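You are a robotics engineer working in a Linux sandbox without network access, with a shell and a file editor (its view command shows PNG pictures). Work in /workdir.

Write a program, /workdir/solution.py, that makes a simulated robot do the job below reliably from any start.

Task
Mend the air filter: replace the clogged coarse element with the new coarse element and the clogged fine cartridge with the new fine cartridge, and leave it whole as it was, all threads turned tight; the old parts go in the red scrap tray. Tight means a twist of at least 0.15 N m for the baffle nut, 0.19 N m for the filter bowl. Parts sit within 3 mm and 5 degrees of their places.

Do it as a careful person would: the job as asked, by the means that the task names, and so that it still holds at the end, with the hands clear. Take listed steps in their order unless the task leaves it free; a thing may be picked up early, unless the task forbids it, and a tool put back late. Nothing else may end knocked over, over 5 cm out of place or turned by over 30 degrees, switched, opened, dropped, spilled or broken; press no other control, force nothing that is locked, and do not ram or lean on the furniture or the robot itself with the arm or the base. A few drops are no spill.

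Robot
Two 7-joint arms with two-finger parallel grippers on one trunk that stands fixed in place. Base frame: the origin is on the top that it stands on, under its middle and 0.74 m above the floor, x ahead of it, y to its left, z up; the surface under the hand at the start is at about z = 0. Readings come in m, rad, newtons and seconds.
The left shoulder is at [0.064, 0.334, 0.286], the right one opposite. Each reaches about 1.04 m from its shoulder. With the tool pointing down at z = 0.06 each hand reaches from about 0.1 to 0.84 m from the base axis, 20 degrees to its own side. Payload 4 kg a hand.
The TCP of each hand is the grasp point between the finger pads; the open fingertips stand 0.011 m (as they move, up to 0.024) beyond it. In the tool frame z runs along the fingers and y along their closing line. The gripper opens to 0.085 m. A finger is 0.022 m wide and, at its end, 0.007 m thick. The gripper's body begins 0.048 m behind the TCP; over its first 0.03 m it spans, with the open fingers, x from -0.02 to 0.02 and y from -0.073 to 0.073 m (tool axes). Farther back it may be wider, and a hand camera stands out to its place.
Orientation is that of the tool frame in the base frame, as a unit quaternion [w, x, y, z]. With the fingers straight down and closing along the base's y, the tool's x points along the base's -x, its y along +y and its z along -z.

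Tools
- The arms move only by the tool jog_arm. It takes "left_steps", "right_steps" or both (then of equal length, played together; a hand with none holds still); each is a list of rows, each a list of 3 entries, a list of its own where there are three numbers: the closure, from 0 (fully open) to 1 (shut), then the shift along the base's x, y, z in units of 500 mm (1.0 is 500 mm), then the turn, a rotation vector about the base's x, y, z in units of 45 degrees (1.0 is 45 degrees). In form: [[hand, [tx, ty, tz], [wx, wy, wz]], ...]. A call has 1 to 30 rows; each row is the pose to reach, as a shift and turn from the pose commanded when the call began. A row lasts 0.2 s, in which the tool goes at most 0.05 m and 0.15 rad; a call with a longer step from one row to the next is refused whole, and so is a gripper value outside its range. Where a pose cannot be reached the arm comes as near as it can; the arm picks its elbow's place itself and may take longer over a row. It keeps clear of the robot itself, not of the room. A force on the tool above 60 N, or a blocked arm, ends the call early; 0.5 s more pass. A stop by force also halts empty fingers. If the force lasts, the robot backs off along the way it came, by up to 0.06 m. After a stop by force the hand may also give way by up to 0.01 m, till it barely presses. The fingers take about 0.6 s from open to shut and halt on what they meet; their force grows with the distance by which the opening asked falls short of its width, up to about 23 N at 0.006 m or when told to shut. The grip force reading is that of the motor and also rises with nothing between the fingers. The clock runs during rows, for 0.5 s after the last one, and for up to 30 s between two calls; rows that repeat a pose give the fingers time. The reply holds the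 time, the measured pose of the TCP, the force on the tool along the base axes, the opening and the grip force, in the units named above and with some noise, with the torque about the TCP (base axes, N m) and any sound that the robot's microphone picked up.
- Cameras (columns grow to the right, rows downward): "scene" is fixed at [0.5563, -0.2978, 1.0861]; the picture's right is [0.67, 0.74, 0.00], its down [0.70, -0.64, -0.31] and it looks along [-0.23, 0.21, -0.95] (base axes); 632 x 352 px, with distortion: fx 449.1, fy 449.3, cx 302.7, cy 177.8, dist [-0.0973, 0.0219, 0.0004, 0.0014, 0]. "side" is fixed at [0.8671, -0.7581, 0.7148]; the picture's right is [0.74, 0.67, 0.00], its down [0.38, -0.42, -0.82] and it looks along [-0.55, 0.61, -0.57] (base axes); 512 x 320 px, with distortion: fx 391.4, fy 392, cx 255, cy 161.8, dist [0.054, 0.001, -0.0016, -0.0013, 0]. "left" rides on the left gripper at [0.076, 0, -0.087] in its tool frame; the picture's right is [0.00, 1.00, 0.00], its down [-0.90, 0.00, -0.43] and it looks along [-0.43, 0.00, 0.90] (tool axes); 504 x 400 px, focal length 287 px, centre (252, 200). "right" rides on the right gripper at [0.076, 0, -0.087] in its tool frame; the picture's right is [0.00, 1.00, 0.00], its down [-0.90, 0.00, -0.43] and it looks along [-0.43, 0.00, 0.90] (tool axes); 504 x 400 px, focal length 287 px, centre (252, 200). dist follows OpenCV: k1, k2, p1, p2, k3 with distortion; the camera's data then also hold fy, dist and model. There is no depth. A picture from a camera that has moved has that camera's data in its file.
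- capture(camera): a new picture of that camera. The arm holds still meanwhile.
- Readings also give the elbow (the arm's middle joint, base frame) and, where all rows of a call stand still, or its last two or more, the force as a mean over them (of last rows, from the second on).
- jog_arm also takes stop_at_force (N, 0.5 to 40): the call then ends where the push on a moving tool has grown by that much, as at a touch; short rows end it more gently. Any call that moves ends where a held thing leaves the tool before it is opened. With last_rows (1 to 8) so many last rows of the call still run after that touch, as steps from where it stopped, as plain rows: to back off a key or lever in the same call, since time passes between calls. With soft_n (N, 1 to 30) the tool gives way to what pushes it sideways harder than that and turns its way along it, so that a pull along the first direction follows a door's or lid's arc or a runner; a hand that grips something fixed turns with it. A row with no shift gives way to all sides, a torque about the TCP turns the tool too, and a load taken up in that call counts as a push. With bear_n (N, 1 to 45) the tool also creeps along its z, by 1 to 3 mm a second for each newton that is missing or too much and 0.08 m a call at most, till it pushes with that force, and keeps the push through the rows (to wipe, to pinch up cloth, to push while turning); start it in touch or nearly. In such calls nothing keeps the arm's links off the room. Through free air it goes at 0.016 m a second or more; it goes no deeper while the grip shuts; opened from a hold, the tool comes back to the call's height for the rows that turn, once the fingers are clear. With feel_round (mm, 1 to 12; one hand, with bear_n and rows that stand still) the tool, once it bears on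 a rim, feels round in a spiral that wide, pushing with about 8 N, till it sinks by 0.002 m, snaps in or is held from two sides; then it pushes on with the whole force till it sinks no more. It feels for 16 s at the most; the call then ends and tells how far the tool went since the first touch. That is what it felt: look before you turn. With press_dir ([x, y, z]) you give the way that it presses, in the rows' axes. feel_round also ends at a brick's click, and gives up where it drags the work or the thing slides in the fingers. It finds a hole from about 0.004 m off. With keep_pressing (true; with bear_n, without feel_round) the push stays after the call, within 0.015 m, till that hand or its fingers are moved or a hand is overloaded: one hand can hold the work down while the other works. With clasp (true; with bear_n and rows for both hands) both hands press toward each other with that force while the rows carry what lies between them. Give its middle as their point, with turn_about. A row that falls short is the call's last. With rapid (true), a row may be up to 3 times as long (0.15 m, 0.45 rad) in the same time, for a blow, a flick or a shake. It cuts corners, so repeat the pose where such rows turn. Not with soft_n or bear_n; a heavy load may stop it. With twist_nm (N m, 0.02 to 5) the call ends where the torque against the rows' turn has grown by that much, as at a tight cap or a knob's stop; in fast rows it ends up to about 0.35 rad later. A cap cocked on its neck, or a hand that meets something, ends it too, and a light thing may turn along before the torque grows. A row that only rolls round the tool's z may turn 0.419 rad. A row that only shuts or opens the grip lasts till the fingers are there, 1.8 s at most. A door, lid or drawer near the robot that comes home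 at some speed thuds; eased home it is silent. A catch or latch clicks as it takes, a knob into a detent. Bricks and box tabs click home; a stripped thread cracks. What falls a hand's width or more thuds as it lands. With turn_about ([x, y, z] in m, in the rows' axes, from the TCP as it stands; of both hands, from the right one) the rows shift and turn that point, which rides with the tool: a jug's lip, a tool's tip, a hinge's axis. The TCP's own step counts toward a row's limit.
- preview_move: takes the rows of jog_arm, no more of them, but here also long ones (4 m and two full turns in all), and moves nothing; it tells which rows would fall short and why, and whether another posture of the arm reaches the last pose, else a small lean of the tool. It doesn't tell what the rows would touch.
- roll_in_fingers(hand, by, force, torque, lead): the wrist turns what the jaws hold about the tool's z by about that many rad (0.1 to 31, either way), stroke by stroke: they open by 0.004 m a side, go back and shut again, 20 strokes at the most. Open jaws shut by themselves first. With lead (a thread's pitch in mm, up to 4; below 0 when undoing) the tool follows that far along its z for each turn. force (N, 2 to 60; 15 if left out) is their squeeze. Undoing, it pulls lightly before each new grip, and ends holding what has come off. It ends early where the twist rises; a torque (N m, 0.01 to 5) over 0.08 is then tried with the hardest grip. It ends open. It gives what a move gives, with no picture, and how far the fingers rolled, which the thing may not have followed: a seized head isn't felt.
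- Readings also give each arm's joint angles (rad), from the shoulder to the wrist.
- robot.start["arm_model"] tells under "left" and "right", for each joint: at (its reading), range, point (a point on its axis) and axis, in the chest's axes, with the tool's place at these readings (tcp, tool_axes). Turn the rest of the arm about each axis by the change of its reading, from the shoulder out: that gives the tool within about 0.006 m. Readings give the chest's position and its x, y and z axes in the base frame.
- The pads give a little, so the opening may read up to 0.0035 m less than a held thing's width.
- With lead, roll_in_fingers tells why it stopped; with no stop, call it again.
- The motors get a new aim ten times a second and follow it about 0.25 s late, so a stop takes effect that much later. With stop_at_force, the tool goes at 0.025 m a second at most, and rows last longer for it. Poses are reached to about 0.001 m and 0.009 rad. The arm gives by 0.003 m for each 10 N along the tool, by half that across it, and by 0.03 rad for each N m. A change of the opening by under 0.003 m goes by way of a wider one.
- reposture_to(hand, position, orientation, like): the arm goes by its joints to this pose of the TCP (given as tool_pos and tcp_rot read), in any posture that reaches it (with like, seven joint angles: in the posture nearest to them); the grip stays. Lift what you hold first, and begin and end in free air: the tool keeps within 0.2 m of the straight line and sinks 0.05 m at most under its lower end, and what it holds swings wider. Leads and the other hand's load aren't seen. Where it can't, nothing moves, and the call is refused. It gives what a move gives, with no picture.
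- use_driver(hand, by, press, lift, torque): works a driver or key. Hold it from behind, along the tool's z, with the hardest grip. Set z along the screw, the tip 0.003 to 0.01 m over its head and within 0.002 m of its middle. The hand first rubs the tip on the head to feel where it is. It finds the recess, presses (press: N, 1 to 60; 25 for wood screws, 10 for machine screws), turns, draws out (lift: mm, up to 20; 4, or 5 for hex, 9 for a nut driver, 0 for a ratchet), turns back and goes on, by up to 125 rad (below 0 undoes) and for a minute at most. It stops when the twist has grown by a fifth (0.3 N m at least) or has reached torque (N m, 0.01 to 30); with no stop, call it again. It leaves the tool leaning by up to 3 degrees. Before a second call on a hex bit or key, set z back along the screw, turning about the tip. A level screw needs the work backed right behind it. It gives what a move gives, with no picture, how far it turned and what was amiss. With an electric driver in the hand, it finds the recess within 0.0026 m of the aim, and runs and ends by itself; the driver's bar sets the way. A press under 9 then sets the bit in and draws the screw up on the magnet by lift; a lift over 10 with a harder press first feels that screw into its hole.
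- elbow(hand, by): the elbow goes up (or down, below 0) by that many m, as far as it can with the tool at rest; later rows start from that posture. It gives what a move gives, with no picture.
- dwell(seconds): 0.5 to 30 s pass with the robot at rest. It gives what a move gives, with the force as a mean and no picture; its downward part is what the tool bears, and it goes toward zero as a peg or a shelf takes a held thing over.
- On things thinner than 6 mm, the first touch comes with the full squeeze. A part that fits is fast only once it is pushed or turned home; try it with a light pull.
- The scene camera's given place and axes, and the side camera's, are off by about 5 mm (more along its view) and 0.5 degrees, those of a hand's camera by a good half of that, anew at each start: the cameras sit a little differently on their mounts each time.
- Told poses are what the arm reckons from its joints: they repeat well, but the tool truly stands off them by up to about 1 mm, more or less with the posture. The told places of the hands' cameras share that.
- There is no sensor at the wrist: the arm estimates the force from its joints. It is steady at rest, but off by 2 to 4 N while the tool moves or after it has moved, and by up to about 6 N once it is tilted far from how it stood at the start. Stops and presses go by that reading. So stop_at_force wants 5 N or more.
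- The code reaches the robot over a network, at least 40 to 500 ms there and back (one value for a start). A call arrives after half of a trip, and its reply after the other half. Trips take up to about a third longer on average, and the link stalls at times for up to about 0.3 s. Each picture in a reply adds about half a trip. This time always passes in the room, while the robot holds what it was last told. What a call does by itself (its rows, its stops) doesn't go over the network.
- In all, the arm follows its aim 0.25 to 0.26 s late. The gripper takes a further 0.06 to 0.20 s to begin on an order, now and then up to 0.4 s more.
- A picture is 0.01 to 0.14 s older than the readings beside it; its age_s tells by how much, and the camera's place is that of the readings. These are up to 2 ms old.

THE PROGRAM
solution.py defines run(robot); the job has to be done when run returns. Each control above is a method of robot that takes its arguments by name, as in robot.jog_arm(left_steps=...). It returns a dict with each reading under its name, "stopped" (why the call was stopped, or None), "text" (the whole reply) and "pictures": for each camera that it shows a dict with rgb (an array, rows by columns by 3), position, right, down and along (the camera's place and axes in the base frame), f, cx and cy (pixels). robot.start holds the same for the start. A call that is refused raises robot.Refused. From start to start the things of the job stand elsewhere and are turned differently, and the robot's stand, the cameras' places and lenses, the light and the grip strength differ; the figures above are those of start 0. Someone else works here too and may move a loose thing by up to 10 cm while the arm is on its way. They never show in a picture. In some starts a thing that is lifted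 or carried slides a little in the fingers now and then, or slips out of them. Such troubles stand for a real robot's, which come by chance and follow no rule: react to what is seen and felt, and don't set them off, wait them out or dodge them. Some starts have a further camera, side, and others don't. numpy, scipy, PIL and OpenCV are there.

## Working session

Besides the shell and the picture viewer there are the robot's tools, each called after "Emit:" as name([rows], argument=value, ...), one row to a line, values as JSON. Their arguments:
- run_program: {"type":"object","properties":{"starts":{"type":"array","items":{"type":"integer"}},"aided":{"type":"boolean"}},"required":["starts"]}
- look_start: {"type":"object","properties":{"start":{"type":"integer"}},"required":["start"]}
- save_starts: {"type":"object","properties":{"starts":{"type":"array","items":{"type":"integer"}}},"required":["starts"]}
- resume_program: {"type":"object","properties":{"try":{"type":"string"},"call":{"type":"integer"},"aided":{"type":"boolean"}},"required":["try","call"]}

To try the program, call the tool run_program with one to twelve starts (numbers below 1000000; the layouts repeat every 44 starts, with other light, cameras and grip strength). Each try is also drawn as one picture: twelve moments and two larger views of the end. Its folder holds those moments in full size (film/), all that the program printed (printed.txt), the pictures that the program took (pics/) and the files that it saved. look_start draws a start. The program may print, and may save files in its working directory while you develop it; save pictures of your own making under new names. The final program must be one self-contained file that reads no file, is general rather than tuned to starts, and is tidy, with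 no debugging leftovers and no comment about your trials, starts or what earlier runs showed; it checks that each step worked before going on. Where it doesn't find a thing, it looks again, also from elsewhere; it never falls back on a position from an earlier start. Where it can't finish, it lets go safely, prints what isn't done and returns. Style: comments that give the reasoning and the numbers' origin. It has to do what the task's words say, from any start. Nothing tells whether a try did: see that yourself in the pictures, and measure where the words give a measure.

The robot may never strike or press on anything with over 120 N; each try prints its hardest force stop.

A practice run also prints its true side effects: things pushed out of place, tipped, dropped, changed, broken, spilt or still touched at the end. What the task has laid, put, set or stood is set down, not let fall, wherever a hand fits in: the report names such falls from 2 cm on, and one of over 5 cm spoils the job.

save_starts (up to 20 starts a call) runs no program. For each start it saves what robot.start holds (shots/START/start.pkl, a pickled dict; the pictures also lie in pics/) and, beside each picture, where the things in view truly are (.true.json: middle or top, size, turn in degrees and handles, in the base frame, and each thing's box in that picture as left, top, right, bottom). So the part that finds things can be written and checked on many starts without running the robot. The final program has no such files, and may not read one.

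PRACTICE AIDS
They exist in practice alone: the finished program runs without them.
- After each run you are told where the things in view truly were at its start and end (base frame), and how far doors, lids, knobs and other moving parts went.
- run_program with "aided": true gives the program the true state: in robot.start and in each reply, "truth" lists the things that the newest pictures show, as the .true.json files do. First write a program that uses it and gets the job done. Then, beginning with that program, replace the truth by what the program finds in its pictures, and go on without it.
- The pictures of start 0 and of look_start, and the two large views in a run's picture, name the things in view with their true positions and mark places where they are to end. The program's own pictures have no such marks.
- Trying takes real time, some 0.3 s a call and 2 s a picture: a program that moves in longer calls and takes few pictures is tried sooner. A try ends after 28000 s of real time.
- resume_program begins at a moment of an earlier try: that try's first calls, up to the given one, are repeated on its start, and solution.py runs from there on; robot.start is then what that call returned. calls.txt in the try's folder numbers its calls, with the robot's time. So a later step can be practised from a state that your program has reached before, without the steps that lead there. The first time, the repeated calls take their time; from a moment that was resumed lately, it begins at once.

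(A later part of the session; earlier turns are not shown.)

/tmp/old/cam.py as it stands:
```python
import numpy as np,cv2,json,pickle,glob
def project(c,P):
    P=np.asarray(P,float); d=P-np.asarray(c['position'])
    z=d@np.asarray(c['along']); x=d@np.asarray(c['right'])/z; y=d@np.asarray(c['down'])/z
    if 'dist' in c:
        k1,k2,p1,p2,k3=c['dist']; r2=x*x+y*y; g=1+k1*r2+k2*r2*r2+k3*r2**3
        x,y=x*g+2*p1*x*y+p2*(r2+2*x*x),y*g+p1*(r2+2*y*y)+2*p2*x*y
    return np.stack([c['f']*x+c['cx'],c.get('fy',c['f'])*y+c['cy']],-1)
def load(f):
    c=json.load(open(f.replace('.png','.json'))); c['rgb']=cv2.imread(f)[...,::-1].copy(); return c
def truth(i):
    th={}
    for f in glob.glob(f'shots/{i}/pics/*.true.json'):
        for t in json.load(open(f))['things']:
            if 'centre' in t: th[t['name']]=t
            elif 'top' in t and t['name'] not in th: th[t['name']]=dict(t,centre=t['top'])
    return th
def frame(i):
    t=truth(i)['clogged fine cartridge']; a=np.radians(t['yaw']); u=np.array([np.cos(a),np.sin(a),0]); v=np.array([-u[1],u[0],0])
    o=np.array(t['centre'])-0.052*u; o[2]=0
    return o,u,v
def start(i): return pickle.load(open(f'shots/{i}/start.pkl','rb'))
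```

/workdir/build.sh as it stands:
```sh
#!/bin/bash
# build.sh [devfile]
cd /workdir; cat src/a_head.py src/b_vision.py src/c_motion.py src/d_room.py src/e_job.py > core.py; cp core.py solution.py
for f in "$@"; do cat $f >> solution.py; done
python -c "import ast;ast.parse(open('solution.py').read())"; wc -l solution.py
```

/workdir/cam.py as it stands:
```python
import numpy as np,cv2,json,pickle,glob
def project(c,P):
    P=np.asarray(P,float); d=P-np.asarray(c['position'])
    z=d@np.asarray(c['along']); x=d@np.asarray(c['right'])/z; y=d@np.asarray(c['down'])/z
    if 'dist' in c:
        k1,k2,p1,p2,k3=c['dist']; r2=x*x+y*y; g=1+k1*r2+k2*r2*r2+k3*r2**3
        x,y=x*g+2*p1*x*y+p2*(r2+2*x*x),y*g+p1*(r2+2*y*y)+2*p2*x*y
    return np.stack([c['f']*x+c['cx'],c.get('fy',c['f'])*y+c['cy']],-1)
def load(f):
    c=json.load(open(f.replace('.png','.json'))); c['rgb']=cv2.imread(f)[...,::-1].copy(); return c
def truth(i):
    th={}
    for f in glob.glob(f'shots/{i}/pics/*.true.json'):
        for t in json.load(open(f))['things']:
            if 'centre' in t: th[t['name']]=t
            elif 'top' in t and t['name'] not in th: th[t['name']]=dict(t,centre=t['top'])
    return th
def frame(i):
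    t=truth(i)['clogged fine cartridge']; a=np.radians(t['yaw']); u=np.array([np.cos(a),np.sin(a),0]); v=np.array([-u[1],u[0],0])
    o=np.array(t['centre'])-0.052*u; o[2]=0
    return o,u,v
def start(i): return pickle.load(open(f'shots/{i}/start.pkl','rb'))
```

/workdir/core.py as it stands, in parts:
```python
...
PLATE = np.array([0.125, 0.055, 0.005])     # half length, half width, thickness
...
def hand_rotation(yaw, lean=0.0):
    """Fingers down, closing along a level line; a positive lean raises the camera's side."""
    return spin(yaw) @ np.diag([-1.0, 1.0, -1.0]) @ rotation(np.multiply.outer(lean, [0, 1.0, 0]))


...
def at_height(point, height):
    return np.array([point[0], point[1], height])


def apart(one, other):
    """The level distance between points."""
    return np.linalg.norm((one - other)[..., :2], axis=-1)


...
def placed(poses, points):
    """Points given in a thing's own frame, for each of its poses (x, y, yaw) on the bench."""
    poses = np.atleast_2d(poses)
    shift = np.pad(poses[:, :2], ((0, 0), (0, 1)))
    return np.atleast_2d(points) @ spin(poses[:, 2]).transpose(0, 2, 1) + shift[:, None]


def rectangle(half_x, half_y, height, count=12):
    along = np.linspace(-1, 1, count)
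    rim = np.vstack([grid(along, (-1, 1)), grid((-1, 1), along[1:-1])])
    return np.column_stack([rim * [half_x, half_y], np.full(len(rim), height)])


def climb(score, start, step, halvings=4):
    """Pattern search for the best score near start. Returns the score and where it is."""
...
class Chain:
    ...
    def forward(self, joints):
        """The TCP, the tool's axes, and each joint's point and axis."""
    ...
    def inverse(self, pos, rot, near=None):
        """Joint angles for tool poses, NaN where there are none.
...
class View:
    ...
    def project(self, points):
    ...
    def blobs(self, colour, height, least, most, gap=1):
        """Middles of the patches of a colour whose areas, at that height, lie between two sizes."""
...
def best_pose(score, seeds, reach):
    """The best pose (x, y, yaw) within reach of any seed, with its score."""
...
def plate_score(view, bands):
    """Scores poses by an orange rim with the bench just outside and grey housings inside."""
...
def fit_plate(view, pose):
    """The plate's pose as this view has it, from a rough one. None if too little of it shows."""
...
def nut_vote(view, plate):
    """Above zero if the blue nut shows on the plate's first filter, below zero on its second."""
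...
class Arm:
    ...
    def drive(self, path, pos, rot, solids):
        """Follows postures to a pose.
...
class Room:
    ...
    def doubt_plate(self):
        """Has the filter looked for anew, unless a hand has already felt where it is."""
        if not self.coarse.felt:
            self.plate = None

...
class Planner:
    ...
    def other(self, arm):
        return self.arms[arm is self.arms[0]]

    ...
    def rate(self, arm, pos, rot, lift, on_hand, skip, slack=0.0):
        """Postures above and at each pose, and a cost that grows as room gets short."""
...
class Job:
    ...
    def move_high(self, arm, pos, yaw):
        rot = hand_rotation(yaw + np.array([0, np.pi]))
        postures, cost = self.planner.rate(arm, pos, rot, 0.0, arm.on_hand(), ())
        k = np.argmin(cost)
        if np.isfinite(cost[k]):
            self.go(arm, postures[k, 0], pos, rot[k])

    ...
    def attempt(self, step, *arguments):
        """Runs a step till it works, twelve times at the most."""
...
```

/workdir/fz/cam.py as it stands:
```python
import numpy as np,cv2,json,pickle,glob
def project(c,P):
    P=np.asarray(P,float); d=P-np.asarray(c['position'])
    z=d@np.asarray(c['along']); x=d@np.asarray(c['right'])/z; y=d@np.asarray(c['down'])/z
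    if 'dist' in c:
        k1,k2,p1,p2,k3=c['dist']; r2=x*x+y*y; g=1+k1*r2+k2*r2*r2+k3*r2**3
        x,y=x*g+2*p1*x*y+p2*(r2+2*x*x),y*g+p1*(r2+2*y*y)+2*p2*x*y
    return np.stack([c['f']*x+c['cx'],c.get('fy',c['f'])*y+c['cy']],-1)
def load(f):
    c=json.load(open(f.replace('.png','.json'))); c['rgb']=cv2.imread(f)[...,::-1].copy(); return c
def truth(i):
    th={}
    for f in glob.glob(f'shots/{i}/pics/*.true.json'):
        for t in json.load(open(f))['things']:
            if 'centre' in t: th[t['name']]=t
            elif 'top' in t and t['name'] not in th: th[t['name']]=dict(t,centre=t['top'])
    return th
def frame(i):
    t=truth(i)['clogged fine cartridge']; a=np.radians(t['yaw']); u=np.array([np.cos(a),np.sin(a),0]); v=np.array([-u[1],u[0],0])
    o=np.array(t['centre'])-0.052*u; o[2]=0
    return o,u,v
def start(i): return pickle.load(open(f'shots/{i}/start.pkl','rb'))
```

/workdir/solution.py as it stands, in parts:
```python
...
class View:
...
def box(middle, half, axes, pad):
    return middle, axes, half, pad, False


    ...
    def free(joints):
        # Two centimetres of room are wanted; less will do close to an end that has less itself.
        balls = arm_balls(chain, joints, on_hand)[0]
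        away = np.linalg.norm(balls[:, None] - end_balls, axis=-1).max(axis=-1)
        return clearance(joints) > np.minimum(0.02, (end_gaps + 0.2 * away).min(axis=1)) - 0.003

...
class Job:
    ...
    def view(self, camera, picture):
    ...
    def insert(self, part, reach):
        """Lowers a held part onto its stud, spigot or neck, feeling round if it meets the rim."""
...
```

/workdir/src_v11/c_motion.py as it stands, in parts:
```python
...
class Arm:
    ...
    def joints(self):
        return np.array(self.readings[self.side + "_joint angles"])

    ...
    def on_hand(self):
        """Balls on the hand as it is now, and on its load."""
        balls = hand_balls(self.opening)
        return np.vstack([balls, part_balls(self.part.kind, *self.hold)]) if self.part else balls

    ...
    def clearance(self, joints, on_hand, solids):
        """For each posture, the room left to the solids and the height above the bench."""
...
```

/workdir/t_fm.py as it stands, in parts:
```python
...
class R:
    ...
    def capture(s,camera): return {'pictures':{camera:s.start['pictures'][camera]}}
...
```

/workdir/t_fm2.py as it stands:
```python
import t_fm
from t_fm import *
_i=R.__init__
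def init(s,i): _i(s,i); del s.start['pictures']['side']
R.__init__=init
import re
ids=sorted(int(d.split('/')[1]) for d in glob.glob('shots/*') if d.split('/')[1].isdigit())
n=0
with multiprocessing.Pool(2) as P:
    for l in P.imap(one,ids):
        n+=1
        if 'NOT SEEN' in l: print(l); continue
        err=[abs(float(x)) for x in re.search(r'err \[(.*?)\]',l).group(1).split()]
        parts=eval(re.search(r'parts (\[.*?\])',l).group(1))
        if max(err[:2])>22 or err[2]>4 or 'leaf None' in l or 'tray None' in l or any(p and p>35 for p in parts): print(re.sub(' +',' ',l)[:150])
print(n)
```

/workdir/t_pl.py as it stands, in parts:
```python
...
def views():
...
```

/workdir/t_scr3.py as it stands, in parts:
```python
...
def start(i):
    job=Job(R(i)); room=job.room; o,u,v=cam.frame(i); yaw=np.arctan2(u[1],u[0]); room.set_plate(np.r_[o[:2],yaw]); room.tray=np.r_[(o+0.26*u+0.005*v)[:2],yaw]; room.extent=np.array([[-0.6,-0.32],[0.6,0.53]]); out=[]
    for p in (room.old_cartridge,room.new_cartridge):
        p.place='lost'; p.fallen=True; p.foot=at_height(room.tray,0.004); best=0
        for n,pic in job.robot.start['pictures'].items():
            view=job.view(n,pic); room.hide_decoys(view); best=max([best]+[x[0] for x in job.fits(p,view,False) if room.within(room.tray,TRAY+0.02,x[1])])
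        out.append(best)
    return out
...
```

View /workdir/v/m.png

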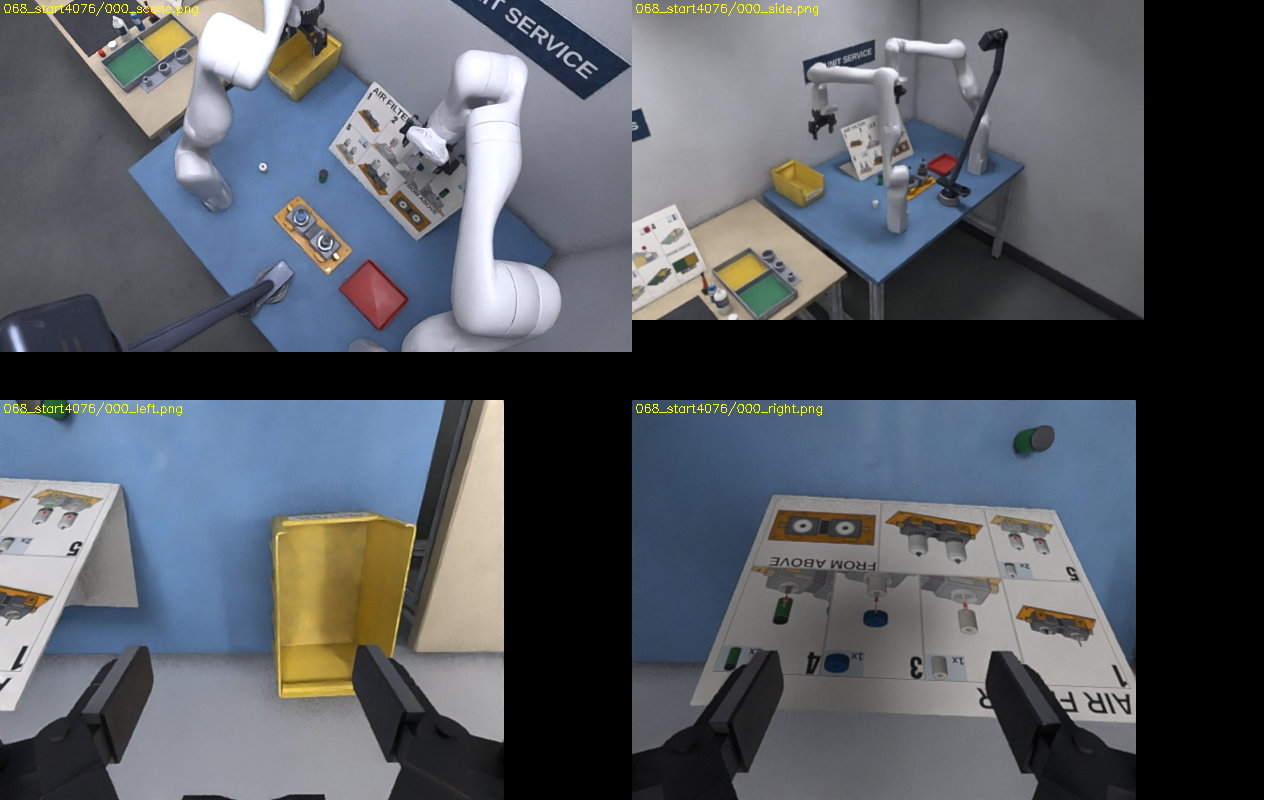

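```bash
cd /workdir && cat > t_4076.py <<'EOF'
import t_fm
from t_fm import *
def votes(i):
    job=Job(R(i)); views={n:job.capture(n) for n in job.robot.start['pictures']}
    found={n:best_pose(plate_score(v,(0.006,0.014)),v.blobs("orange",0,0.002,0.04,5),0.072) for n,v in views.items()}
    score,pose=max(found.values(),key=lambda r:r[0])
    if score<0.45: return i,score,None,None
    o,u,_=cam.frame(i%44); s=np.sign(np.cos(pose[2]-np.arctan2(u[1],u[0])))
    fits={n:fit_plate(v,pose) for n,v in views.items()}
    return i,round(score,2),round(1000*float(apart(pose,o))),{n:round(float(s*nut_vote(views[n],f)),2) for n,f in fits.items() if f is not None}
if __name__=='__main__':
    print(votes(4076))
    job=Job(R(4076))
    for arm in job.arms:
        print(arm.side,arm.pos,arm.joints)
        for n in range(6):
            pos=at_height(arm.chain.points[1],0.42)+(0.2+0.05*(n%5),0,0); rot=hand_rotation(n+np.array([0,np.pi]))
            post,cost=job.planner.rate(arm,pos,rot,0.0,arm.on_hand(),())
            print(n,pos,cost,arm.chain.inverse(pos,rot)[0])
    ids=sorted(int(d.split('/')[1]) for d in glob.glob('shots/*') if d.split('/')[1].isdigit())
    with multiprocessing.Pool(2) as P: res=P.map(votes,ids)
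    for r in sorted([r for r in res if r[3] is not None],key=lambda r:sum(r[3].values()))[:10]: print(r)
    print([r[:2] for r in res if r[3] is None], min(r[1] for r in res))
EOF
time timeout 200 python t_4076.py; sed -n '/^class Arm/,/def call/p' src/c_motion.py | head -40
```

```text
(4076, np.float32(0.29074627), None, None)
left [0.5  0.38 0.35] [ 0.56  0.42  1.06  1.39 -0.36  1.54 -2.66]
0 [0.26 0.33 0.42] [inf inf] [-0.03 -0.26  0.    1.71  0.    1.69 -3.11]
1 [0.31 0.33 0.42] [3.65 3.15] [-0.02 -0.14  0.    1.63 -0.    1.66  2.17]
2 [0.36 0.33 0.42] [3.24 3.05] [-0.02 -0.03  0.    1.52 -0.    1.64  1.16]
3 [0.41 0.33 0.42] [3.13  inf] [-0.02  0.09  0.    1.4  -0.    1.65  0.16]
4 [0.46 0.33 0.42] [inf inf] [-0.01  0.22  0.    1.25 -0.    1.67 -0.84]
5 [0.26 0.33 0.42] [inf inf] [-0.03 -0.26  0.    1.71  0.    1.69 -1.83]
right [ 0.46 -0.05  0.37] [ 0.46  0.43 -0.25  1.12  0.1   1.6   2.45]
0 [ 0.26 -0.33  0.42] [inf inf] [-0.03 -0.26  0.    1.72 -0.    1.69 -3.11]
1 [ 0.31 -0.33  0.42] [3.61 3.13] [-0.02 -0.14  0.    1.63 -0.    1.66 -2.12]
2 [ 0.36 -0.33  0.42] [3.21 3.04] [-0.02 -0.03  0.    1.52 -0.    1.64 -1.12]
3 [ 0.41 -0.33  0.42] [3.1 inf] [-0.02  0.09  0.    1.4  -0.    1.65 -0.12]
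4 [ 0.46 -0.33  0.42] [inf inf] [-0.02  0.21  0.    1.25  0.    1.67  0.87]
5 [ 0.26 -0.33  0.42] [inf inf] [-0.03 -0.26  0.    1.72 -0.    1.69  1.89]
(12359, np.float32(0.75), 17, {'scene': 0.27, 'right': -0.0, 'side': -0.0})
(41, np.float32(0.83), 7, {'scene': 0.4, 'left': -0.0, 'side': -0.0})
(4020, np.float32(0.71), 7, {'scene': 0.42})
(10, np.float32(0.74), 22, {'scene': 0.36, 'right': -0.0, 'side': 0.23})
(13225, np.float32(0.75), 8, {'scene': 0.48, 'right': 0.0, 'left': 0.1, 'side': 0.01})
(40, np.float32(0.7), 5, {'scene': 0.23, 'right': -0.0, 'side': 0.39})
(13235, np.float32(0.78), 4, {'scene': 0.22, 'right': 0.0, 'left': 0.5, 'side': 0.0})
(12357, np.float32(0.72), 10, {'scene': 0.44, 'right': -0.0, 'side': 0.3})
(11324, np.float32(0.8), 8, {'scene': 0.36, 'side': 0.4})
(12361, np.float32(0.78), 8, {'scene': 0.36, 'side': 0.43})
[(4076, np.float32(0.29074627))] 0.29074627
class Arm:
    """One arm, moved to poses in the base frame."""

    def __init__(self, robot, side, readings):
        self.robot, self.side, self.readings = robot, side, readings
        self.chain = Chain(robot.start, side)
        self.column = [rod(*item) for item in column(self.chain)]
        self.closure = np.clip(1 - self.opening / FULL_OPENING, 0, 1)
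        self.part = None            # what the fingers hold
        self.hold = None            # its foot and axis in the tool frame
        self.span = 0.0             # the opening at which they took it
        self.aim = self.pos, self.rot
        self.way_out = UP           # the direction in which the hand leaves where it is

    @property
    def pos(self):
        return np.array(self.readings[self.side + "_tool_pos"])

    @property
    def rot(self):
        return Rotation.from_quat(np.roll(self.readings[self.side + "_tcp_rot"], -1)).as_matrix()

    @property
    def joints(self):
        return np.array(self.readings[self.side + "_joint angles"])

    @property
    def opening(self):
        return self.readings[self.side + "_opening"]

    @property
    def foot(self):
        """Where the foot of the held part is."""
        return self.pos + self.rot @ self.hold[0]

    @property
    def stride(self):
        """The length of a row. A load goes slowly, so that it would not roll far if it fell."""
        return 0.02 if self.part else 0.038

real	0m49.648s
user	1m13.673s
sys	0m14.903s
```

```bash
cd /workdir && cat > t_4076b.py <<'EOF'
import t_fm
from t_fm import *
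job=Job(R(4076)); v=job.capture('scene')
print('blobs',v.blobs("orange",0,0.002,0.04,5))
o,u,_=cam.frame(4076%44); pose=np.array([o[0],o[1],np.arctan2(u[1],u[0])]); print(pose,climb(plate_score(v,(0.006,0.014)),pose,(0.006,0.006,0.08),5))
rgb=job.robot.start['pictures']['scene']['rgb'][...,::-1]
g=lambda a:cv2.cvtColor((a*255).astype(np.uint8),cv2.COLOR_GRAY2BGR)
x=[rgb.copy(),g(v.colours['orange']),g(v.colours['bench']),g(v.open)]
for p in v.project(placed(pose,rectangle(*PLATE))[0]).astype(int): x[0][p[1],p[0]]=(0,255,0)
cv2.imwrite('v/m.png',cv2.resize(np.hstack([a[170:310,250:390] for a in x]),None,fx=2,fy=2,interpolation=cv2.INTER_NEAREST))
for arm in job.arms:
    solids=job.planner.solids(arm)+job.planner.other(arm).solids()
    print(arm.side,arm.clearance(arm.joints[None],arm.on_hand(),solids))
    for n in range(1,4):
        pos=at_height(arm.chain.points[1],0.42)+(0.2+0.05*(n%5),0,0)
        try: job.move_high(arm,pos,n); print(n,'stayed')
        except KeyError: print(n,'moved')
EOF
timeout 100 python t_4076b.py; sed -n '/    def call/,/    def send/p;/    def drive/,/^$/p' src/c_motion.py
```

```text
blobs [[ 0.32  1.01  0.  ]
 [ 0.19  0.14  0.  ]
 [ 0.2  -0.07  0.  ]]
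[ 0.2   0.03 -1.57] (np.float32(0.6965337), array([ 0.2 ,  0.04, -1.58]))
left (array([-0.]), array([0.28]))
1 stayed
2 stayed
3 stayed
right (array([-0.]), array([0.28]))
1 stayed
2 stayed
3 stayed
    def call(self, tool, expected=None, **arguments):
        """Runs a tool that moves, and tells whether it ended at the expected kind of stop."""
        try:
            reply = getattr(self.robot, tool)(**arguments)
        except self.robot.Refused as refusal:
            raise Setback(f"{tool} was refused: {refusal}")
        self.readings.update(reply)
        stopped = reply["stopped"]
        if stopped or tool != "jog_arm":
            self.aim = self.pos, self.rot
        if self.lost_load or (self.part and "left the tool" in (stopped or "")):
            raise Slipped(f"the {self.part.name} slipped out of the fingers")
        if stopped and not (expected and expected in stopped):
            raise Setback(stopped)
        return bool(stopped)

    def send(self, rows, expected=None, **options):
    def drive(self, path, pos, rot, solids):
        """Follows postures to a pose.
```

View /workdir/v/m.png

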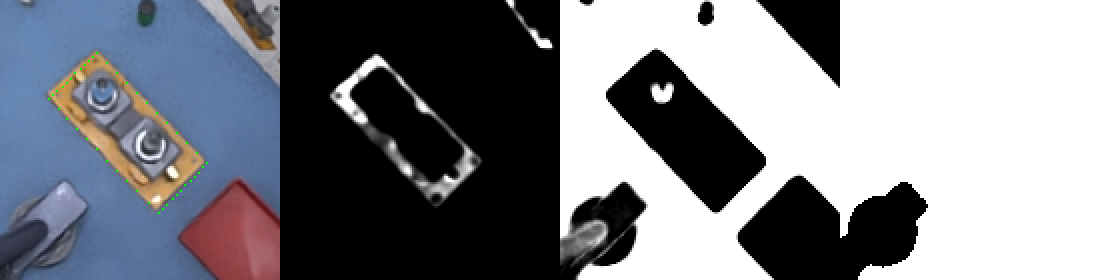

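```bash
cd /workdir && python - <<'EOF'
import sys; sys.path.insert(0,'/workdir'); from ed import sub
sub('b','''    found = [best_pose(plate_score(view, (0.006, 0.014)), view.blobs("orange", 0, 0.002, 0.04, 5),
                       0.072) for view in views]''','''    # Sheen can break its rim up, so a patch of orange may be as far out as one of its ends.
    found = [best_pose(plate_score(view, (0.006, 0.014)), view.blobs("orange", 0, 0.001, 0.04, 5),
                       PLATE[0]) for view in views]''')
sub('d','''        self.taken = []         # places where a load has met something that was not seen
''','''        self.taken = []         # places where a load has met something that was not seen
        # What to keep clear of without a map. With the room that a route keeps, this slab is higher
        # than the leaflet, and still leaves the shoulders free.
        self.stopgap = [box(np.zeros(3), (2, 2, 0.25), np.eye(3), 0)]
''')
sub('d','''        if not self.coarse.felt:
            self.plate = None
''','''        if not self.coarse.felt:
            self.stopgap, self.plate = self.solids(), None
''')
sub('d','''        if self.plate is None:      # nothing is known yet, so all that is low counts as taken
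            return solids + [box(np.zeros(3), (2, 2, 0.28), np.eye(3), 0)]
''','''        if self.plate is None:
            return solids + self.stopgap
''')
sub('e','''            # Each further look is from elsewhere: drawn in high up and turned, the arms show more.
            for arm in self.arms if self.surveys else ():
                ahead = (0.2 + 0.05 * ((self.surveys - 1) % 5), 0, 0)
                self.move_high(arm, at_height(arm.chain.points[1], 0.42) + ahead, self.surveys - 1)
''','''            # Each further look is from elsewhere: high up, turned on, and well inside of the
            # shoulders, since a wall may stand right beside them.
            for arm in self.arms if self.surveys else ():
                pos = np.array([0.25 + 0.05 * (self.surveys % 4), 0.6 * arm.chain.points[1, 1], 0.4])
                self.move_high(arm, pos, self.surveys)
''')
EOF
./build.sh; awk 'length>100' solution.py; cat > t_mv.py <<'EOF'
import t_fm
from t_fm import *
def mv(i):
    job=Job(R(i)); out=''
    for arm in job.arms:
        for n in range(1,5):
            try: job.move_high(arm,np.array([0.25+0.05*(n%4),0.6*arm.chain.points[1,1],0.4]),n); out+='.'
            except KeyError: out+='M'
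        out+=' '
    return '%d:%s'%(i,out)
with multiprocessing.Pool(2) as P: print(P.map(mv,[0,1,2,6,16,18,28,32,4076]))
EOF
timeout 60 python t_mv.py; timeout 60 python t_fm.py '[4076]'
```

```text
2354 solution.py
                pos = np.array([0.25 + 0.05 * (self.surveys % 4), 0.6 * arm.chain.points[1, 1], 0.4])
['0:MMMM MMMM ', '1:MMMM MMMM ', '2:MMMM MMMM ', '6:MM.M MMMM ', '16:MMMM .M.M ', '18:MMMM MMMM ', '28:MMMM MMMM ', '32:MMMM MMMM ', '4076:MMMM MMMM ']
4076 (28) err [ 2.  8. -1.] rr cost [1.4, 1.4] parts [16, 10] leaf [ 0.04  0.24 -0.05] bin [-0.46  0.39] 0.92 tray [0.26 0.  ] ext [-0.61 -0.32  0.6   0.53]
```

```bash
cd /workdir && python - <<'EOF'
import sys; sys.path.insert(0,'/workdir'); from ed import sub
sub('e','''                pos = np.array([0.25 + 0.05 * (self.surveys % 4), 0.6 * arm.chain.points[1, 1], 0.4])
                self.move_high(arm, pos, self.surveys)
''','''                ahead, across = 0.25 + 0.05 * (self.surveys % 4), 0.6 * arm.chain.points[1, 1]
                self.move_high(arm, np.array([ahead, across, 0.4]), self.surveys)
''')
EOF
cat > dev_blind.py <<'EOF'

def _short(s):
    global find_plate
    real, left = find_plate, [4]
    def blind(views):
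        left[0] -= 1
        got = real(views)
        print("look", [a.pos.round(2).tolist() for a in s.arms], None if got is None else got.round(3))
        return got if left[0] < 0 else None
    find_plate = blind
    print(s.attempt(s.prepare), s.room.plate.round(3))
    s.room.doubt_plate(); left[0] = 0
    print(s.attempt(s.prepare), s.room.plate.round(3))
Job.run = _short
EOF
./build.sh dev_blind.py; awk 'length>100' core.py; sed "s/; del s.start\['pictures'\]\['side'\]//" t_fm2.py > t_fm3.py; (timeout 400 python t_fm2.py > /tmp/f2.txt 2>&1; timeout 400 python t_fm3.py > /tmp/f3.txt 2>&1) > /dev/null 2>&1 &
```

```text
2368 solution.py
```

Emit:
run_program(starts=[0,16,4076,18])

```text
start 0: the program crashed; ended at 94 s after 47 calls; force stops 0; side effects: none; picture: runs/070_start0/film.png
truly, at the start (base frame, m): new coarse element middle [0.127, 0.036, 0.017], turned 44.0 degrees; new fine cartridge middle [0.232, -0.195, 0.028], turned -66.0 degrees; baffle nut middle [0.318, -0.1, 0.102], turned 0.0 degrees; filter bowl middle [0.318, -0.1, 0.109], turned 0.0 degrees; filter bowl middle [0.422, -0.1, 0.109], turned 0.0 degrees; clogged coarse element middle [0.318, -0.1, 0.079], turned 0.0 degrees; clogged fine cartridge middle [0.422, -0.1, 0.09], turned 0.0 degrees; red scrap tray top [0.63, -0.095, 0.004], turned 0.0 degrees; filter leaflet middle [0.405, 0.147, 0.133], turned -6.0 degrees; red scrap tray middle [0.63, -0.095, 0.018], turned 0.0 degrees
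truly, at the end (base frame, m): new coarse element middle [0.127, 0.036, 0.017], turned 44.0 degrees; new fine cartridge middle [0.232, -0.195, 0.028], turned -66.0 degrees; baffle nut middle [0.318, -0.1, 0.102], turned 0.0 degrees; filter bowl middle [0.318, -0.1, 0.109], turned 0.0 degrees; filter bowl middle [0.422, -0.1, 0.109], turned 0.0 degrees; clogged coarse element middle [0.318, -0.1, 0.079], turned 0.0 degrees; clogged fine cartridge middle [0.422, -0.1, 0.09], turned 0.0 degrees; red scrap tray top [0.63, -0.095, 0.004], turned 0.0 degrees; filter leaflet middle [0.405, 0.147, 0.133], turned -6.0 degrees
look [[0.46, 0.02, 0.4], [0.46, -0.4, 0.36]] [ 0.372 -0.089  6.286]
look [[0.3, 0.2, 0.4], [0.3, -0.2, 0.4]] [ 0.372 -0.089  0.01 ]
look [[0.35, 0.2, 0.4], [0.35, -0.2, 0.4]] [ 0.372 -0.099 -0.01 ]
look [[0.4, 0.2, 0.4], [0.4, -0.2, 0.4]] [ 0.368 -0.1   -0.005]
Setback: stopped in row 11 (left hand): the arm was blocked (upper arm on something outside); the commanded pose is now the measured one
Setback: stopped in row 1 (left hand): the arm was blocked (upper arm on something outside); the commanded pose is now the measured one
Setback: stopped in row 1 (left hand): the arm was blocked (upper arm on something outside); the commanded pose is now the measured one
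Setback: stopped in row 1 (left hand): the arm was blocked (upper arm on something outside); the commanded pose is now the measured one
Setback: stopped in row 1 (left hand): the arm was blocked (upper arm on something outside); the commanded pose is now the measured one
Setback: stopped in row 1 (left hand): the arm was blocked (upper arm on something outside); the commanded pose is now the measured one
Setback: stopped in row 1 (left hand): the arm was blocked (upper arm on something outside); the commanded pose is now the measured one
Setback: stopped in row 1 (left hand): the arm was blocked (upper arm on something outside); the commanded pose is now the measured one
Setback: stopped in row 1 (left hand): the arm was blocked (upper arm on something outside); the commanded pose is now the measured one
Setback: stopped in row 1 (left hand): the arm was blocked (upper arm on something outside); the commanded pose is now the measured one
Setback: stopped in row 1 (left hand): the arm was blocked (upper arm on something outside); the commanded pose is now the measured one
Setback: stopped in row 1 (left hand): the arm was blocked (upper arm on something outside); the commanded pose is now the measured one
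Traceback (most recent call last):
  File "solution.py", line 2354, in run
    Job(robot).run()
    ~~~~~~~~~~~~~~^^
  File "solution.py", line 2365, in _short
    print(s.attempt(s.prepare), s.room.plate.round(3))
                                ^^^^^^^^^^^^^^^^^^
AttributeError: 'NoneType' object has no attribute 'round'

start 16: the program ran to its end; ended at 80 s after 52 calls; force stops 0; side effects: none; picture: runs/070_start16/film.png
truly, at the start (base frame, m): new coarse element middle [0.259, -0.229, 0.017], turned 135.0 degrees; new fine cartridge middle [0.262, -0.388, 0.028], turned -74.0 degrees; baffle nut middle [0.15, -0.232, 0.102], turned 90.0 degrees; filter bowl middle [0.15, -0.232, 0.109], turned 90.0 degrees; filter bowl middle [0.15, -0.128, 0.109], turned 90.0 degrees; clogged coarse element middle [0.15, -0.232, 0.079], turned 90.0 degrees; clogged fine cartridge middle [0.15, -0.128, 0.09], turned 90.0 degrees; red scrap tray top [0.145, 0.08, 0.004], turned 90.0 degrees
truly, at the end (base frame, m): new coarse element middle [0.259, -0.229, 0.017], turned 135.0 degrees; new fine cartridge middle [0.262, -0.388, 0.028], turned -74.0 degrees; baffle nut middle [0.15, -0.232, 0.102], turned 90.0 degrees; filter bowl middle [0.15, -0.232, 0.109], turned 90.0 degrees; filter bowl middle [0.15, -0.128, 0.109], turned 90.0 degrees; clogged coarse element middle [0.15, -0.232, 0.079], turned 90.0 degrees; clogged fine cartridge middle [0.15, -0.128, 0.09], turned 90.0 degrees; red scrap tray top [0.145, 0.08, 0.004], turned 90.0 degrees; filter leaflet middle [-0.13, -0.298, 0.133], turned 83.0 degrees; red scrap tray middle [0.145, 0.08, 0.018], turned 90.0 degrees
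look [[0.46, -0.06, 0.42], [0.43, -0.45, 0.34]] [ 0.151 -0.176  1.564]
look [[0.3, 0.2, 0.4], [0.3, -0.2, 0.4]] [ 0.148 -0.176  1.591]
look [[0.35, 0.2, 0.4], [0.35, -0.2, 0.4]] [ 0.151 -0.177  1.561]
look [[0.4, 0.2, 0.4], [0.4, -0.2, 0.4]] [ 0.154 -0.174  1.57 ]
look [[0.25, 0.2, 0.4], [0.25, -0.2, 0.4]] [ 0.149 -0.176  1.595]
True [ 0.15  -0.183  1.572]
look [[0.15, -0.23, 0.2], [-0.05, -0.74, 0.44]] [ 0.149 -0.183  1.586]
True [ 0.149 -0.183  1.579]

start 4076: the program ran to its end; ended at 116 s after 62 calls; force stops 0; side effects: none; picture: runs/070_start4076/film.png
truly, at the start (base frame, m): new coarse element middle [0.233, 0.299, 0.017], turned -46.0 degrees; new fine cartridge middle [0.354, 0.14, 0.028], turned 93.0 degrees; baffle nut middle [0.2, 0.082, 0.102], turned -90.0 degrees; filter bowl middle [0.2, 0.082, 0.109], turned -90.0 degrees; filter bowl middle [0.2, -0.022, 0.109], turned -90.0 degrees; clogged fine cartridge middle [0.2, -0.022, 0.09], turned -90.0 degrees; red scrap tray top [0.205, -0.23, 0.004], turned -90.0 degrees; filter leaflet middle [0.53, -0.012, 0.133], turned -93.0 degrees; parts bin middle [0.6, 0.49, 0.063], turned -87.0 degrees
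truly, at the end (base frame, m): new coarse element middle [0.233, 0.299, 0.017], turned -46.0 degrees; new fine cartridge middle [0.354, 0.14, 0.028], turned 93.0 degrees; baffle nut middle [0.2, 0.082, 0.102], turned -90.0 degrees; filter bowl middle [0.2, 0.082, 0.109], turned -90.0 degrees; filter bowl middle [0.2, -0.022, 0.109], turned -90.0 degrees; clogged coarse element middle [0.2, 0.082, 0.079], turned -90.0 degrees; clogged fine cartridge middle [0.2, -0.022, 0.09], turned -90.0 degrees; red scrap tray top [0.205, -0.23, 0.004], turned -90.0 degrees; filter leaflet middle [0.53, -0.012, 0.133], turned -93.0 degrees; red scrap tray middle [0.205, -0.23, 0.018], turned -90.0 degrees
look [[0.5, 0.38, 0.35], [0.46, -0.05, 0.37]] [0.202 0.038 4.7  ]
look [[0.3, 0.2, 0.4], [0.3, -0.2, 0.4]] [0.202 0.038 4.7  ]
look [[0.35, 0.2, 0.4], [0.35, -0.2, 0.4]] [0.202 0.038 4.7  ]
look [[0.4, 0.2, 0.4], [0.4, -0.2, 0.4]] [0.203 0.031 4.742]
look [[0.25, 0.2, 0.4], [0.25, -0.2, 0.4]] [0.198 0.031 4.715]
True [0.197 0.029 4.713]
look [[0.3, 0.2, 0.4], [0.3, -0.2, 0.4]] [0.2   0.025 4.707]
True [0.201 0.031 4.717]

start 18: the program ran to its end; ended at 127 s after 70 calls; force stops 0; side effects: none; picture: runs/070_start18/film.png
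truly, at the start (base frame, m): new coarse element middle [0.378, -0.15, 0.017], turned 79.0 degrees; new fine cartridge middle [0.104, 0.184, 0.028], turned -83.0 degrees; baffle nut middle [0.2, -0.118, 0.102], turned -90.0 degrees; filter bowl middle [0.2, -0.118, 0.109], turned -90.0 degrees; filter bowl middle [0.2, -0.222, 0.109], turned -90.0 degrees; clogged coarse element middle [0.2, -0.118, 0.079], turned -90.0 degrees; clogged fine cartridge middle [0.2, -0.222, 0.09], turned -90.0 degrees; red scrap tray top [0.205, -0.43, 0.004], turned -90.0 degrees; filter leaflet middle [0.524, -0.088, 0.133], turned -95.0 degrees; red scrap tray middle [0.205, -0.43, 0.018], turned -90.0 degrees
truly, at the end (base frame, m): new coarse element middle [0.378, -0.15, 0.017], turned 79.0 degrees; new fine cartridge middle [0.104, 0.184, 0.028], turned -83.0 degrees; baffle nut middle [0.2, -0.118, 0.102], turned -90.0 degrees; filter bowl middle [0.2, -0.118, 0.109], turned -90.0 degrees; filter bowl middle [0.2, -0.222, 0.109], turned -90.0 degrees; clogged coarse element middle [0.2, -0.118, 0.079], turned -90.0 degrees; clogged fine cartridge middle [0.2, -0.222, 0.09], turned -90.0 degrees; red scrap tray top [0.205, -0.43, 0.004], turned -90.0 degrees; filter leaflet middle [0.524, -0.088, 0.133], turned -95.0 degrees; red scrap tray middle [0.205, -0.43, 0.018], turned -90.0 degrees
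look [[0.46, -0.02, 0.38], [0.37, -0.45, 0.37]] [ 0.2  -0.17  4.71]
look [[0.3, 0.2, 0.4], [0.3, -0.2, 0.4]] [ 0.199 -0.17   4.712]
look [[0.35, 0.2, 0.4], [0.35, -0.2, 0.4]] [ 0.199 -0.171  4.705]
look [[0.4, 0.2, 0.4], [0.4, -0.2, 0.4]] [ 0.199 -0.17   4.707]
look [[0.25, 0.2, 0.4], [0.25, -0.2, 0.4]] [ 0.203 -0.169  4.717]
True [ 0.203 -0.171  4.711]
look [[0.3, 0.2, 0.4], [0.3, -0.2, 0.4]] [ 0.203 -0.171  4.693]
True [ 0.201 -0.171  4.718]
```

```bash
cd /workdir; cut -c1-110 /tmp/f2.txt; echo; cut -c1-110 /tmp/f3.txt
```

```text
cut: /tmp/f3.txt: No such file or directory
```

```bash
cd /workdir && python - <<'EOF'
import sys; sys.path.insert(0,'/workdir'); from ed import sub
sub('e','''            # Each further look is from elsewhere: high up, turned on, and well inside of the
            # shoulders, since a wall may stand right beside them.
            for arm in self.arms if self.surveys else ():
                ahead, across = 0.25 + 0.05 * (self.surveys % 4), 0.6 * arm.chain.points[1, 1]
''','''            # Each further look is from elsewhere. A wall may stand right beside a shoulder, so the
            # hands keep inside of them, and so far ahead that the upper arms lean forward.
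            for arm in self.arms if self.surveys else ():
                ahead, across = 0.39 + 0.04 * (self.surveys % 3), 0.6 * arm.chain.points[1, 1]
''')
sub('e','''        if path:
            arm.drive(path, pos, rot, solids)
        return bool(path)
''','''        if not path or (len(path) > 1 and self.room.plate is None):     # no detours without a map
            return False
        arm.drive(path, pos, rot, solids)
        return True
''')
EOF
sed -i 's/real, left = find_plate, \[4\]/real, left = find_plate, [7]/; s/, s.room.plate.round(3))/, s.room.plate)/; s/\[a.pos.round(2).tolist() for a in s.arms\], None if got is None else got.round(3))/[(a.pos.round(2).tolist(), round(float(s.arms[0].readings[a.side + "_elbow"][1]), 2)) for a in s.arms], got is not None)/' dev_blind.py; ./build.sh dev_blind.py; awk 'length>100' core.py; cut -c1-110 /tmp/f2.txt
```

```text
2369 solution.py
```

Emit:
run_program(starts=[0,7,6])

```text
start 0: the program ran to its end; ended at 156 s after 68 calls; force stops 0; side effects: none; picture: runs/071_start0/film.png
truly, at the start (base frame, m): new coarse element middle [0.127, 0.036, 0.017], turned 44.0 degrees; new fine cartridge middle [0.232, -0.195, 0.028], turned -66.0 degrees; baffle nut middle [0.318, -0.1, 0.102], turned 0.0 degrees; filter bowl middle [0.318, -0.1, 0.109], turned 0.0 degrees; filter bowl middle [0.422, -0.1, 0.109], turned 0.0 degrees; clogged coarse element middle [0.318, -0.1, 0.079], turned 0.0 degrees; clogged fine cartridge middle [0.422, -0.1, 0.09], turned 0.0 degrees; red scrap tray top [0.63, -0.095, 0.004], turned 0.0 degrees; filter leaflet middle [0.405, 0.147, 0.133], turned -6.0 degrees; red scrap tray middle [0.63, -0.095, 0.018], turned 0.0 degrees
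truly, at the end (base frame, m): new coarse element middle [0.127, 0.036, 0.017], turned 44.0 degrees; new fine cartridge middle [0.232, -0.195, 0.028], turned -66.0 degrees; baffle nut middle [0.318, -0.1, 0.102], turned 0.0 degrees; filter bowl middle [0.318, -0.1, 0.109], turned 0.0 degrees; filter bowl middle [0.422, -0.1, 0.109], turned 0.0 degrees; clogged coarse element middle [0.318, -0.1, 0.079], turned 0.0 degrees; clogged fine cartridge middle [0.422, -0.1, 0.09], turned 0.0 degrees; red scrap tray top [0.63, -0.095, 0.004], turned 0.0 degrees; filter leaflet middle [0.405, 0.147, 0.133], turned -6.0 degrees; red scrap tray middle [0.63, -0.095, 0.018], turned 0.0 degrees
look [([0.46, 0.02, 0.4], 0.21), ([0.46, -0.4, 0.36], -0.25)] True
look [([0.43, 0.2, 0.4], 0.29), ([0.43, -0.2, 0.4], -0.31)] True
look [([0.47, 0.2, 0.4], 0.26), ([0.47, -0.2, 0.4], -0.31)] True
look [([0.39, 0.2, 0.4], 0.32), ([0.39, -0.2, 0.4], -0.32)] True
look [([0.43, 0.2, 0.4], 0.3), ([0.43, -0.2, 0.4], -0.31)] True
Setback: the filter is nowhere to be seen
look [([0.47, 0.2, 0.4], 0.31), ([0.47, -0.2, 0.4], -0.31)] True
look [([0.39, 0.2, 0.4], 0.32), ([0.39, -0.2, 0.4], -0.32)] True
look [([0.43, 0.2, 0.4], 0.31), ([0.43, -0.2, 0.4], -0.31)] True
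True [ 0.36941101 -0.10183606 -0.0096875 ]
look [([0.47, 0.2, 0.4], 0.3), ([0.47, -0.2, 0.4], -0.31)] True
True [ 0.36854787 -0.10216945 -0.00921707]

start 7: the program ran to its end; ended at 140 s after 70 calls; force stops 0; side effects: none; picture: runs/071_start7/film.png
truly, at the start (base frame, m): new coarse element middle [0.184, -0.017, 0.017], turned 53.0 degrees; new fine cartridge middle [0.04, -0.166, 0.028], turned -70.0 degrees; baffle nut middle [0.318, -0.1, 0.102], turned 0.0 degrees; filter bowl middle [0.318, -0.1, 0.109], turned 0.0 degrees; filter bowl middle [0.422, -0.1, 0.109], turned 0.0 degrees; clogged coarse element middle [0.318, -0.1, 0.079], turned 0.0 degrees; clogged fine cartridge middle [0.422, -0.1, 0.09], turned 0.0 degrees; red scrap tray top [0.63, -0.095, 0.004], turned 0.0 degrees; filter leaflet middle [0.452, 0.125, 0.133], turned -9.0 degrees
truly, at the end (base frame, m): new coarse element middle [0.184, -0.017, 0.017], turned 53.0 degrees; new fine cartridge middle [0.04, -0.166, 0.028], turned -70.0 degrees; baffle nut middle [0.318, -0.1, 0.102], turned 0.0 degrees; filter bowl middle [0.318, -0.1, 0.109], turned 0.0 degrees; filter bowl middle [0.422, -0.1, 0.109], turned 0.0 degrees; clogged coarse element middle [0.318, -0.1, 0.079], turned 0.0 degrees; clogged fine cartridge middle [0.422, -0.1, 0.09], turned 0.0 degrees; red scrap tray top [0.63, -0.095, 0.004], turned 0.0 degrees; filter leaflet middle [0.452, 0.125, 0.133], turned -9.0 degrees; red scrap tray middle [0.63, -0.095, 0.018], turned 0.0 degrees
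look [([0.38, 0.02, 0.44], 0.21), ([0.34, -0.31, 0.39], -0.53)] True
look [([0.43, 0.2, 0.4], 0.31), ([0.43, -0.2, 0.4], -0.31)] True
look [([0.47, 0.2, 0.4], 0.29), ([0.47, -0.2, 0.4], -0.31)] True
look [([0.39, 0.2, 0.4], 0.31), ([0.39, -0.2, 0.4], -0.32)] True
look [([0.43, 0.2, 0.4], 0.29), ([0.43, -0.2, 0.4], -0.31)] True
Setback: the filter is nowhere to be seen
look [([0.47, 0.2, 0.4], 0.3), ([0.47, -0.2, 0.4], -0.31)] True
look [([0.39, 0.2, 0.4], 0.32), ([0.39, -0.2, 0.4], -0.32)] True
look [([0.43, 0.2, 0.4], 0.3), ([0.43, -0.2, 0.4], -0.31)] True
True [ 0.37059821 -0.10094558 -0.018125  ]
look [([0.47, 0.2, 0.4], 0.3), ([0.47, -0.2, 0.4], -0.31)] True
True [ 0.37023901 -0.10121586 -0.018125  ]

start 6: the program ran to its end; ended at 147 s after 87 calls; force stops 0; side effects: none; picture: runs/071_start6/film.png
truly, at the start (base frame, m): new coarse element middle [0.196, 0.358, 0.017], turned 126.0 degrees; new fine cartridge middle [0.166, 0.246, 0.028], turned 106.0 degrees; baffle nut middle [0.15, 0.132, 0.102], turned -90.0 degrees; filter bowl middle [0.15, 0.132, 0.109], turned -90.0 degrees; filter bowl middle [0.15, 0.028, 0.109], turned -90.0 degrees; clogged coarse element middle [0.15, 0.132, 0.079], turned -90.0 degrees; clogged fine cartridge middle [0.15, 0.028, 0.09], turned -90.0 degrees; red scrap tray top [0.155, -0.18, 0.004], turned -90.0 degrees; filter leaflet middle [0.456, 0.124, 0.133], turned -82.0 degrees; parts bin middle [0.55, 0.54, 0.063], turned -87.0 degrees
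truly, at the end (base frame, m): new coarse element middle [0.196, 0.358, 0.017], turned 126.0 degrees; new fine cartridge middle [0.166, 0.246, 0.028], turned 106.0 degrees; baffle nut middle [0.15, 0.132, 0.102], turned -90.0 degrees; filter bowl middle [0.15, 0.132, 0.109], turned -90.0 degrees; filter bowl middle [0.15, 0.028, 0.109], turned -90.0 degrees; clogged coarse element middle [0.15, 0.132, 0.079], turned -90.0 degrees; clogged fine cartridge middle [0.15, 0.028, 0.09], turned -90.0 degrees; red scrap tray top [0.155, -0.18, 0.004], turned -90.0 degrees; filter leaflet middle [0.456, 0.124, 0.133], turned -82.0 degrees; red scrap tray middle [0.155, -0.18, 0.018], turned -90.0 degrees
look [([0.4, 0.49, 0.37], 0.34), ([0.45, 0.08, 0.31], -0.16)] True
look [([0.4, 0.49, 0.37], 0.34), ([0.43, -0.2, 0.4], -0.29)] True
look [([0.47, 0.2, 0.4], 0.3), ([0.47, -0.2, 0.4], -0.28)] True
look [([0.39, 0.2, 0.4], 0.33), ([0.39, -0.2, 0.4], -0.31)] True
look [([0.43, 0.2, 0.4], 0.32), ([0.43, -0.2, 0.4], -0.31)] True
Setback: the filter is nowhere to be seen
look [([0.47, 0.2, 0.4], 0.34), ([0.47, -0.2, 0.4], -0.31)] True
look [([0.39, 0.2, 0.4], 0.32), ([0.39, -0.2, 0.4], -0.32)] True
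look [([0.43, 0.2, 0.4], 0.31), ([0.43, -0.2, 0.4], -0.31)] True
True [0.14693275 0.0797047  4.71957648]
look [([0.47, 0.2, 0.4], 0.3), ([0.47, -0.2, 0.4], -0.27)] True
True [0.15082065 0.08219365 4.71801398]
```

```bash
cd /workdir; cut -c1-110 /tmp/f2.txt; echo; cut -c1-110 /tmp/f3.txt; pgrep -f t_fm | wc -l
```

```text
11104 (16) err [-6. -6. 1.] ll cost [5.2, 1.4] parts [14, 10] leaf [-0.13 0.19 -0.12] bin [-0.46 0.41] 0.57 tr
12352 (32) err [-14. 6. -0.] ll cost [1.4, 1.7] parts [14, 16] leaf [-0.03 0.24 -0.38] bin [-0.46 0.42] 0.68 t
102

4
```

```bash
cd /workdir && ./build.sh && cp solution.py cand_072.py && rm -rf src_v12 && cp -r src src_v12 && cmp core.py solution.py && awk 'length>100' solution.py | wc -l && ls runs | grep -E "start(4084|4085|4086|4087|4088|4090|4091|4092|4111|4120|4133)$"; diff cand_068.py solution.py
```

```text
2355 solution.py
0
504,505c504,506
<     found = [best_pose(plate_score(view, (0.006, 0.014)), view.blobs("orange", 0, 0.002, 0.04, 5),
<                        0.072) for view in views]
---
>     # Sheen can break its rim up, so a patch of orange may be as far out as one of its ends.
>     found = [best_pose(plate_score(view, (0.006, 0.014)), view.blobs("orange", 0, 0.001, 0.04, 5),
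>                        PLATE[0]) for view in views]
1074a1076,1078
>         # What to keep clear of without a map. With the room that a route keeps, this slab is higher
>         # than the leaflet, and still leaves the shoulders free.
>         self.stopgap = [box(np.zeros(3), (2, 2, 0.25), np.eye(3), 0)]
1095c1099
<             self.plate = None
---
>             self.stopgap, self.plate = self.solids(), None
1220,1221c1224,1225
<         if self.plate is None:      # nothing is known yet, so all that is low counts as taken
<             return solids + [box(np.zeros(3), (2, 2, 0.28), np.eye(3), 0)]
---
>         if self.plate is None:
>             return solids + self.stopgap
1696c1700,1701
<             # Each further look is from elsewhere: drawn in high up and turned, the arms show more.
---
>             # Each further look is from elsewhere. A wall may stand right beside a shoulder, so the
>             # hands keep inside of them, and so far ahead that the upper arms lean forward.
1698,1699c1703,1704
<                 ahead = (0.2 + 0.05 * ((self.surveys - 1) % 5), 0, 0)
<                 self.move_high(arm, at_height(arm.chain.points[1], 0.42) + ahead, self.surveys - 1)
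---
>                 ahead, across = 0.39 + 0.04 * (self.surveys % 3), 0.6 * arm.chain.points[1, 1]
>                 self.move_high(arm, np.array([ahead, across, 0.4]), self.surveys)
1849,1851c1854,1857
<         if path:
<             arm.drive(path, pos, rot, solids)
<         return bool(path)
---
>         if not path or (len(path) > 1 and self.room.plate is None):     # no detours without a map
>             return False
>         arm.drive(path, pos, rot, solids)
>         return True
```

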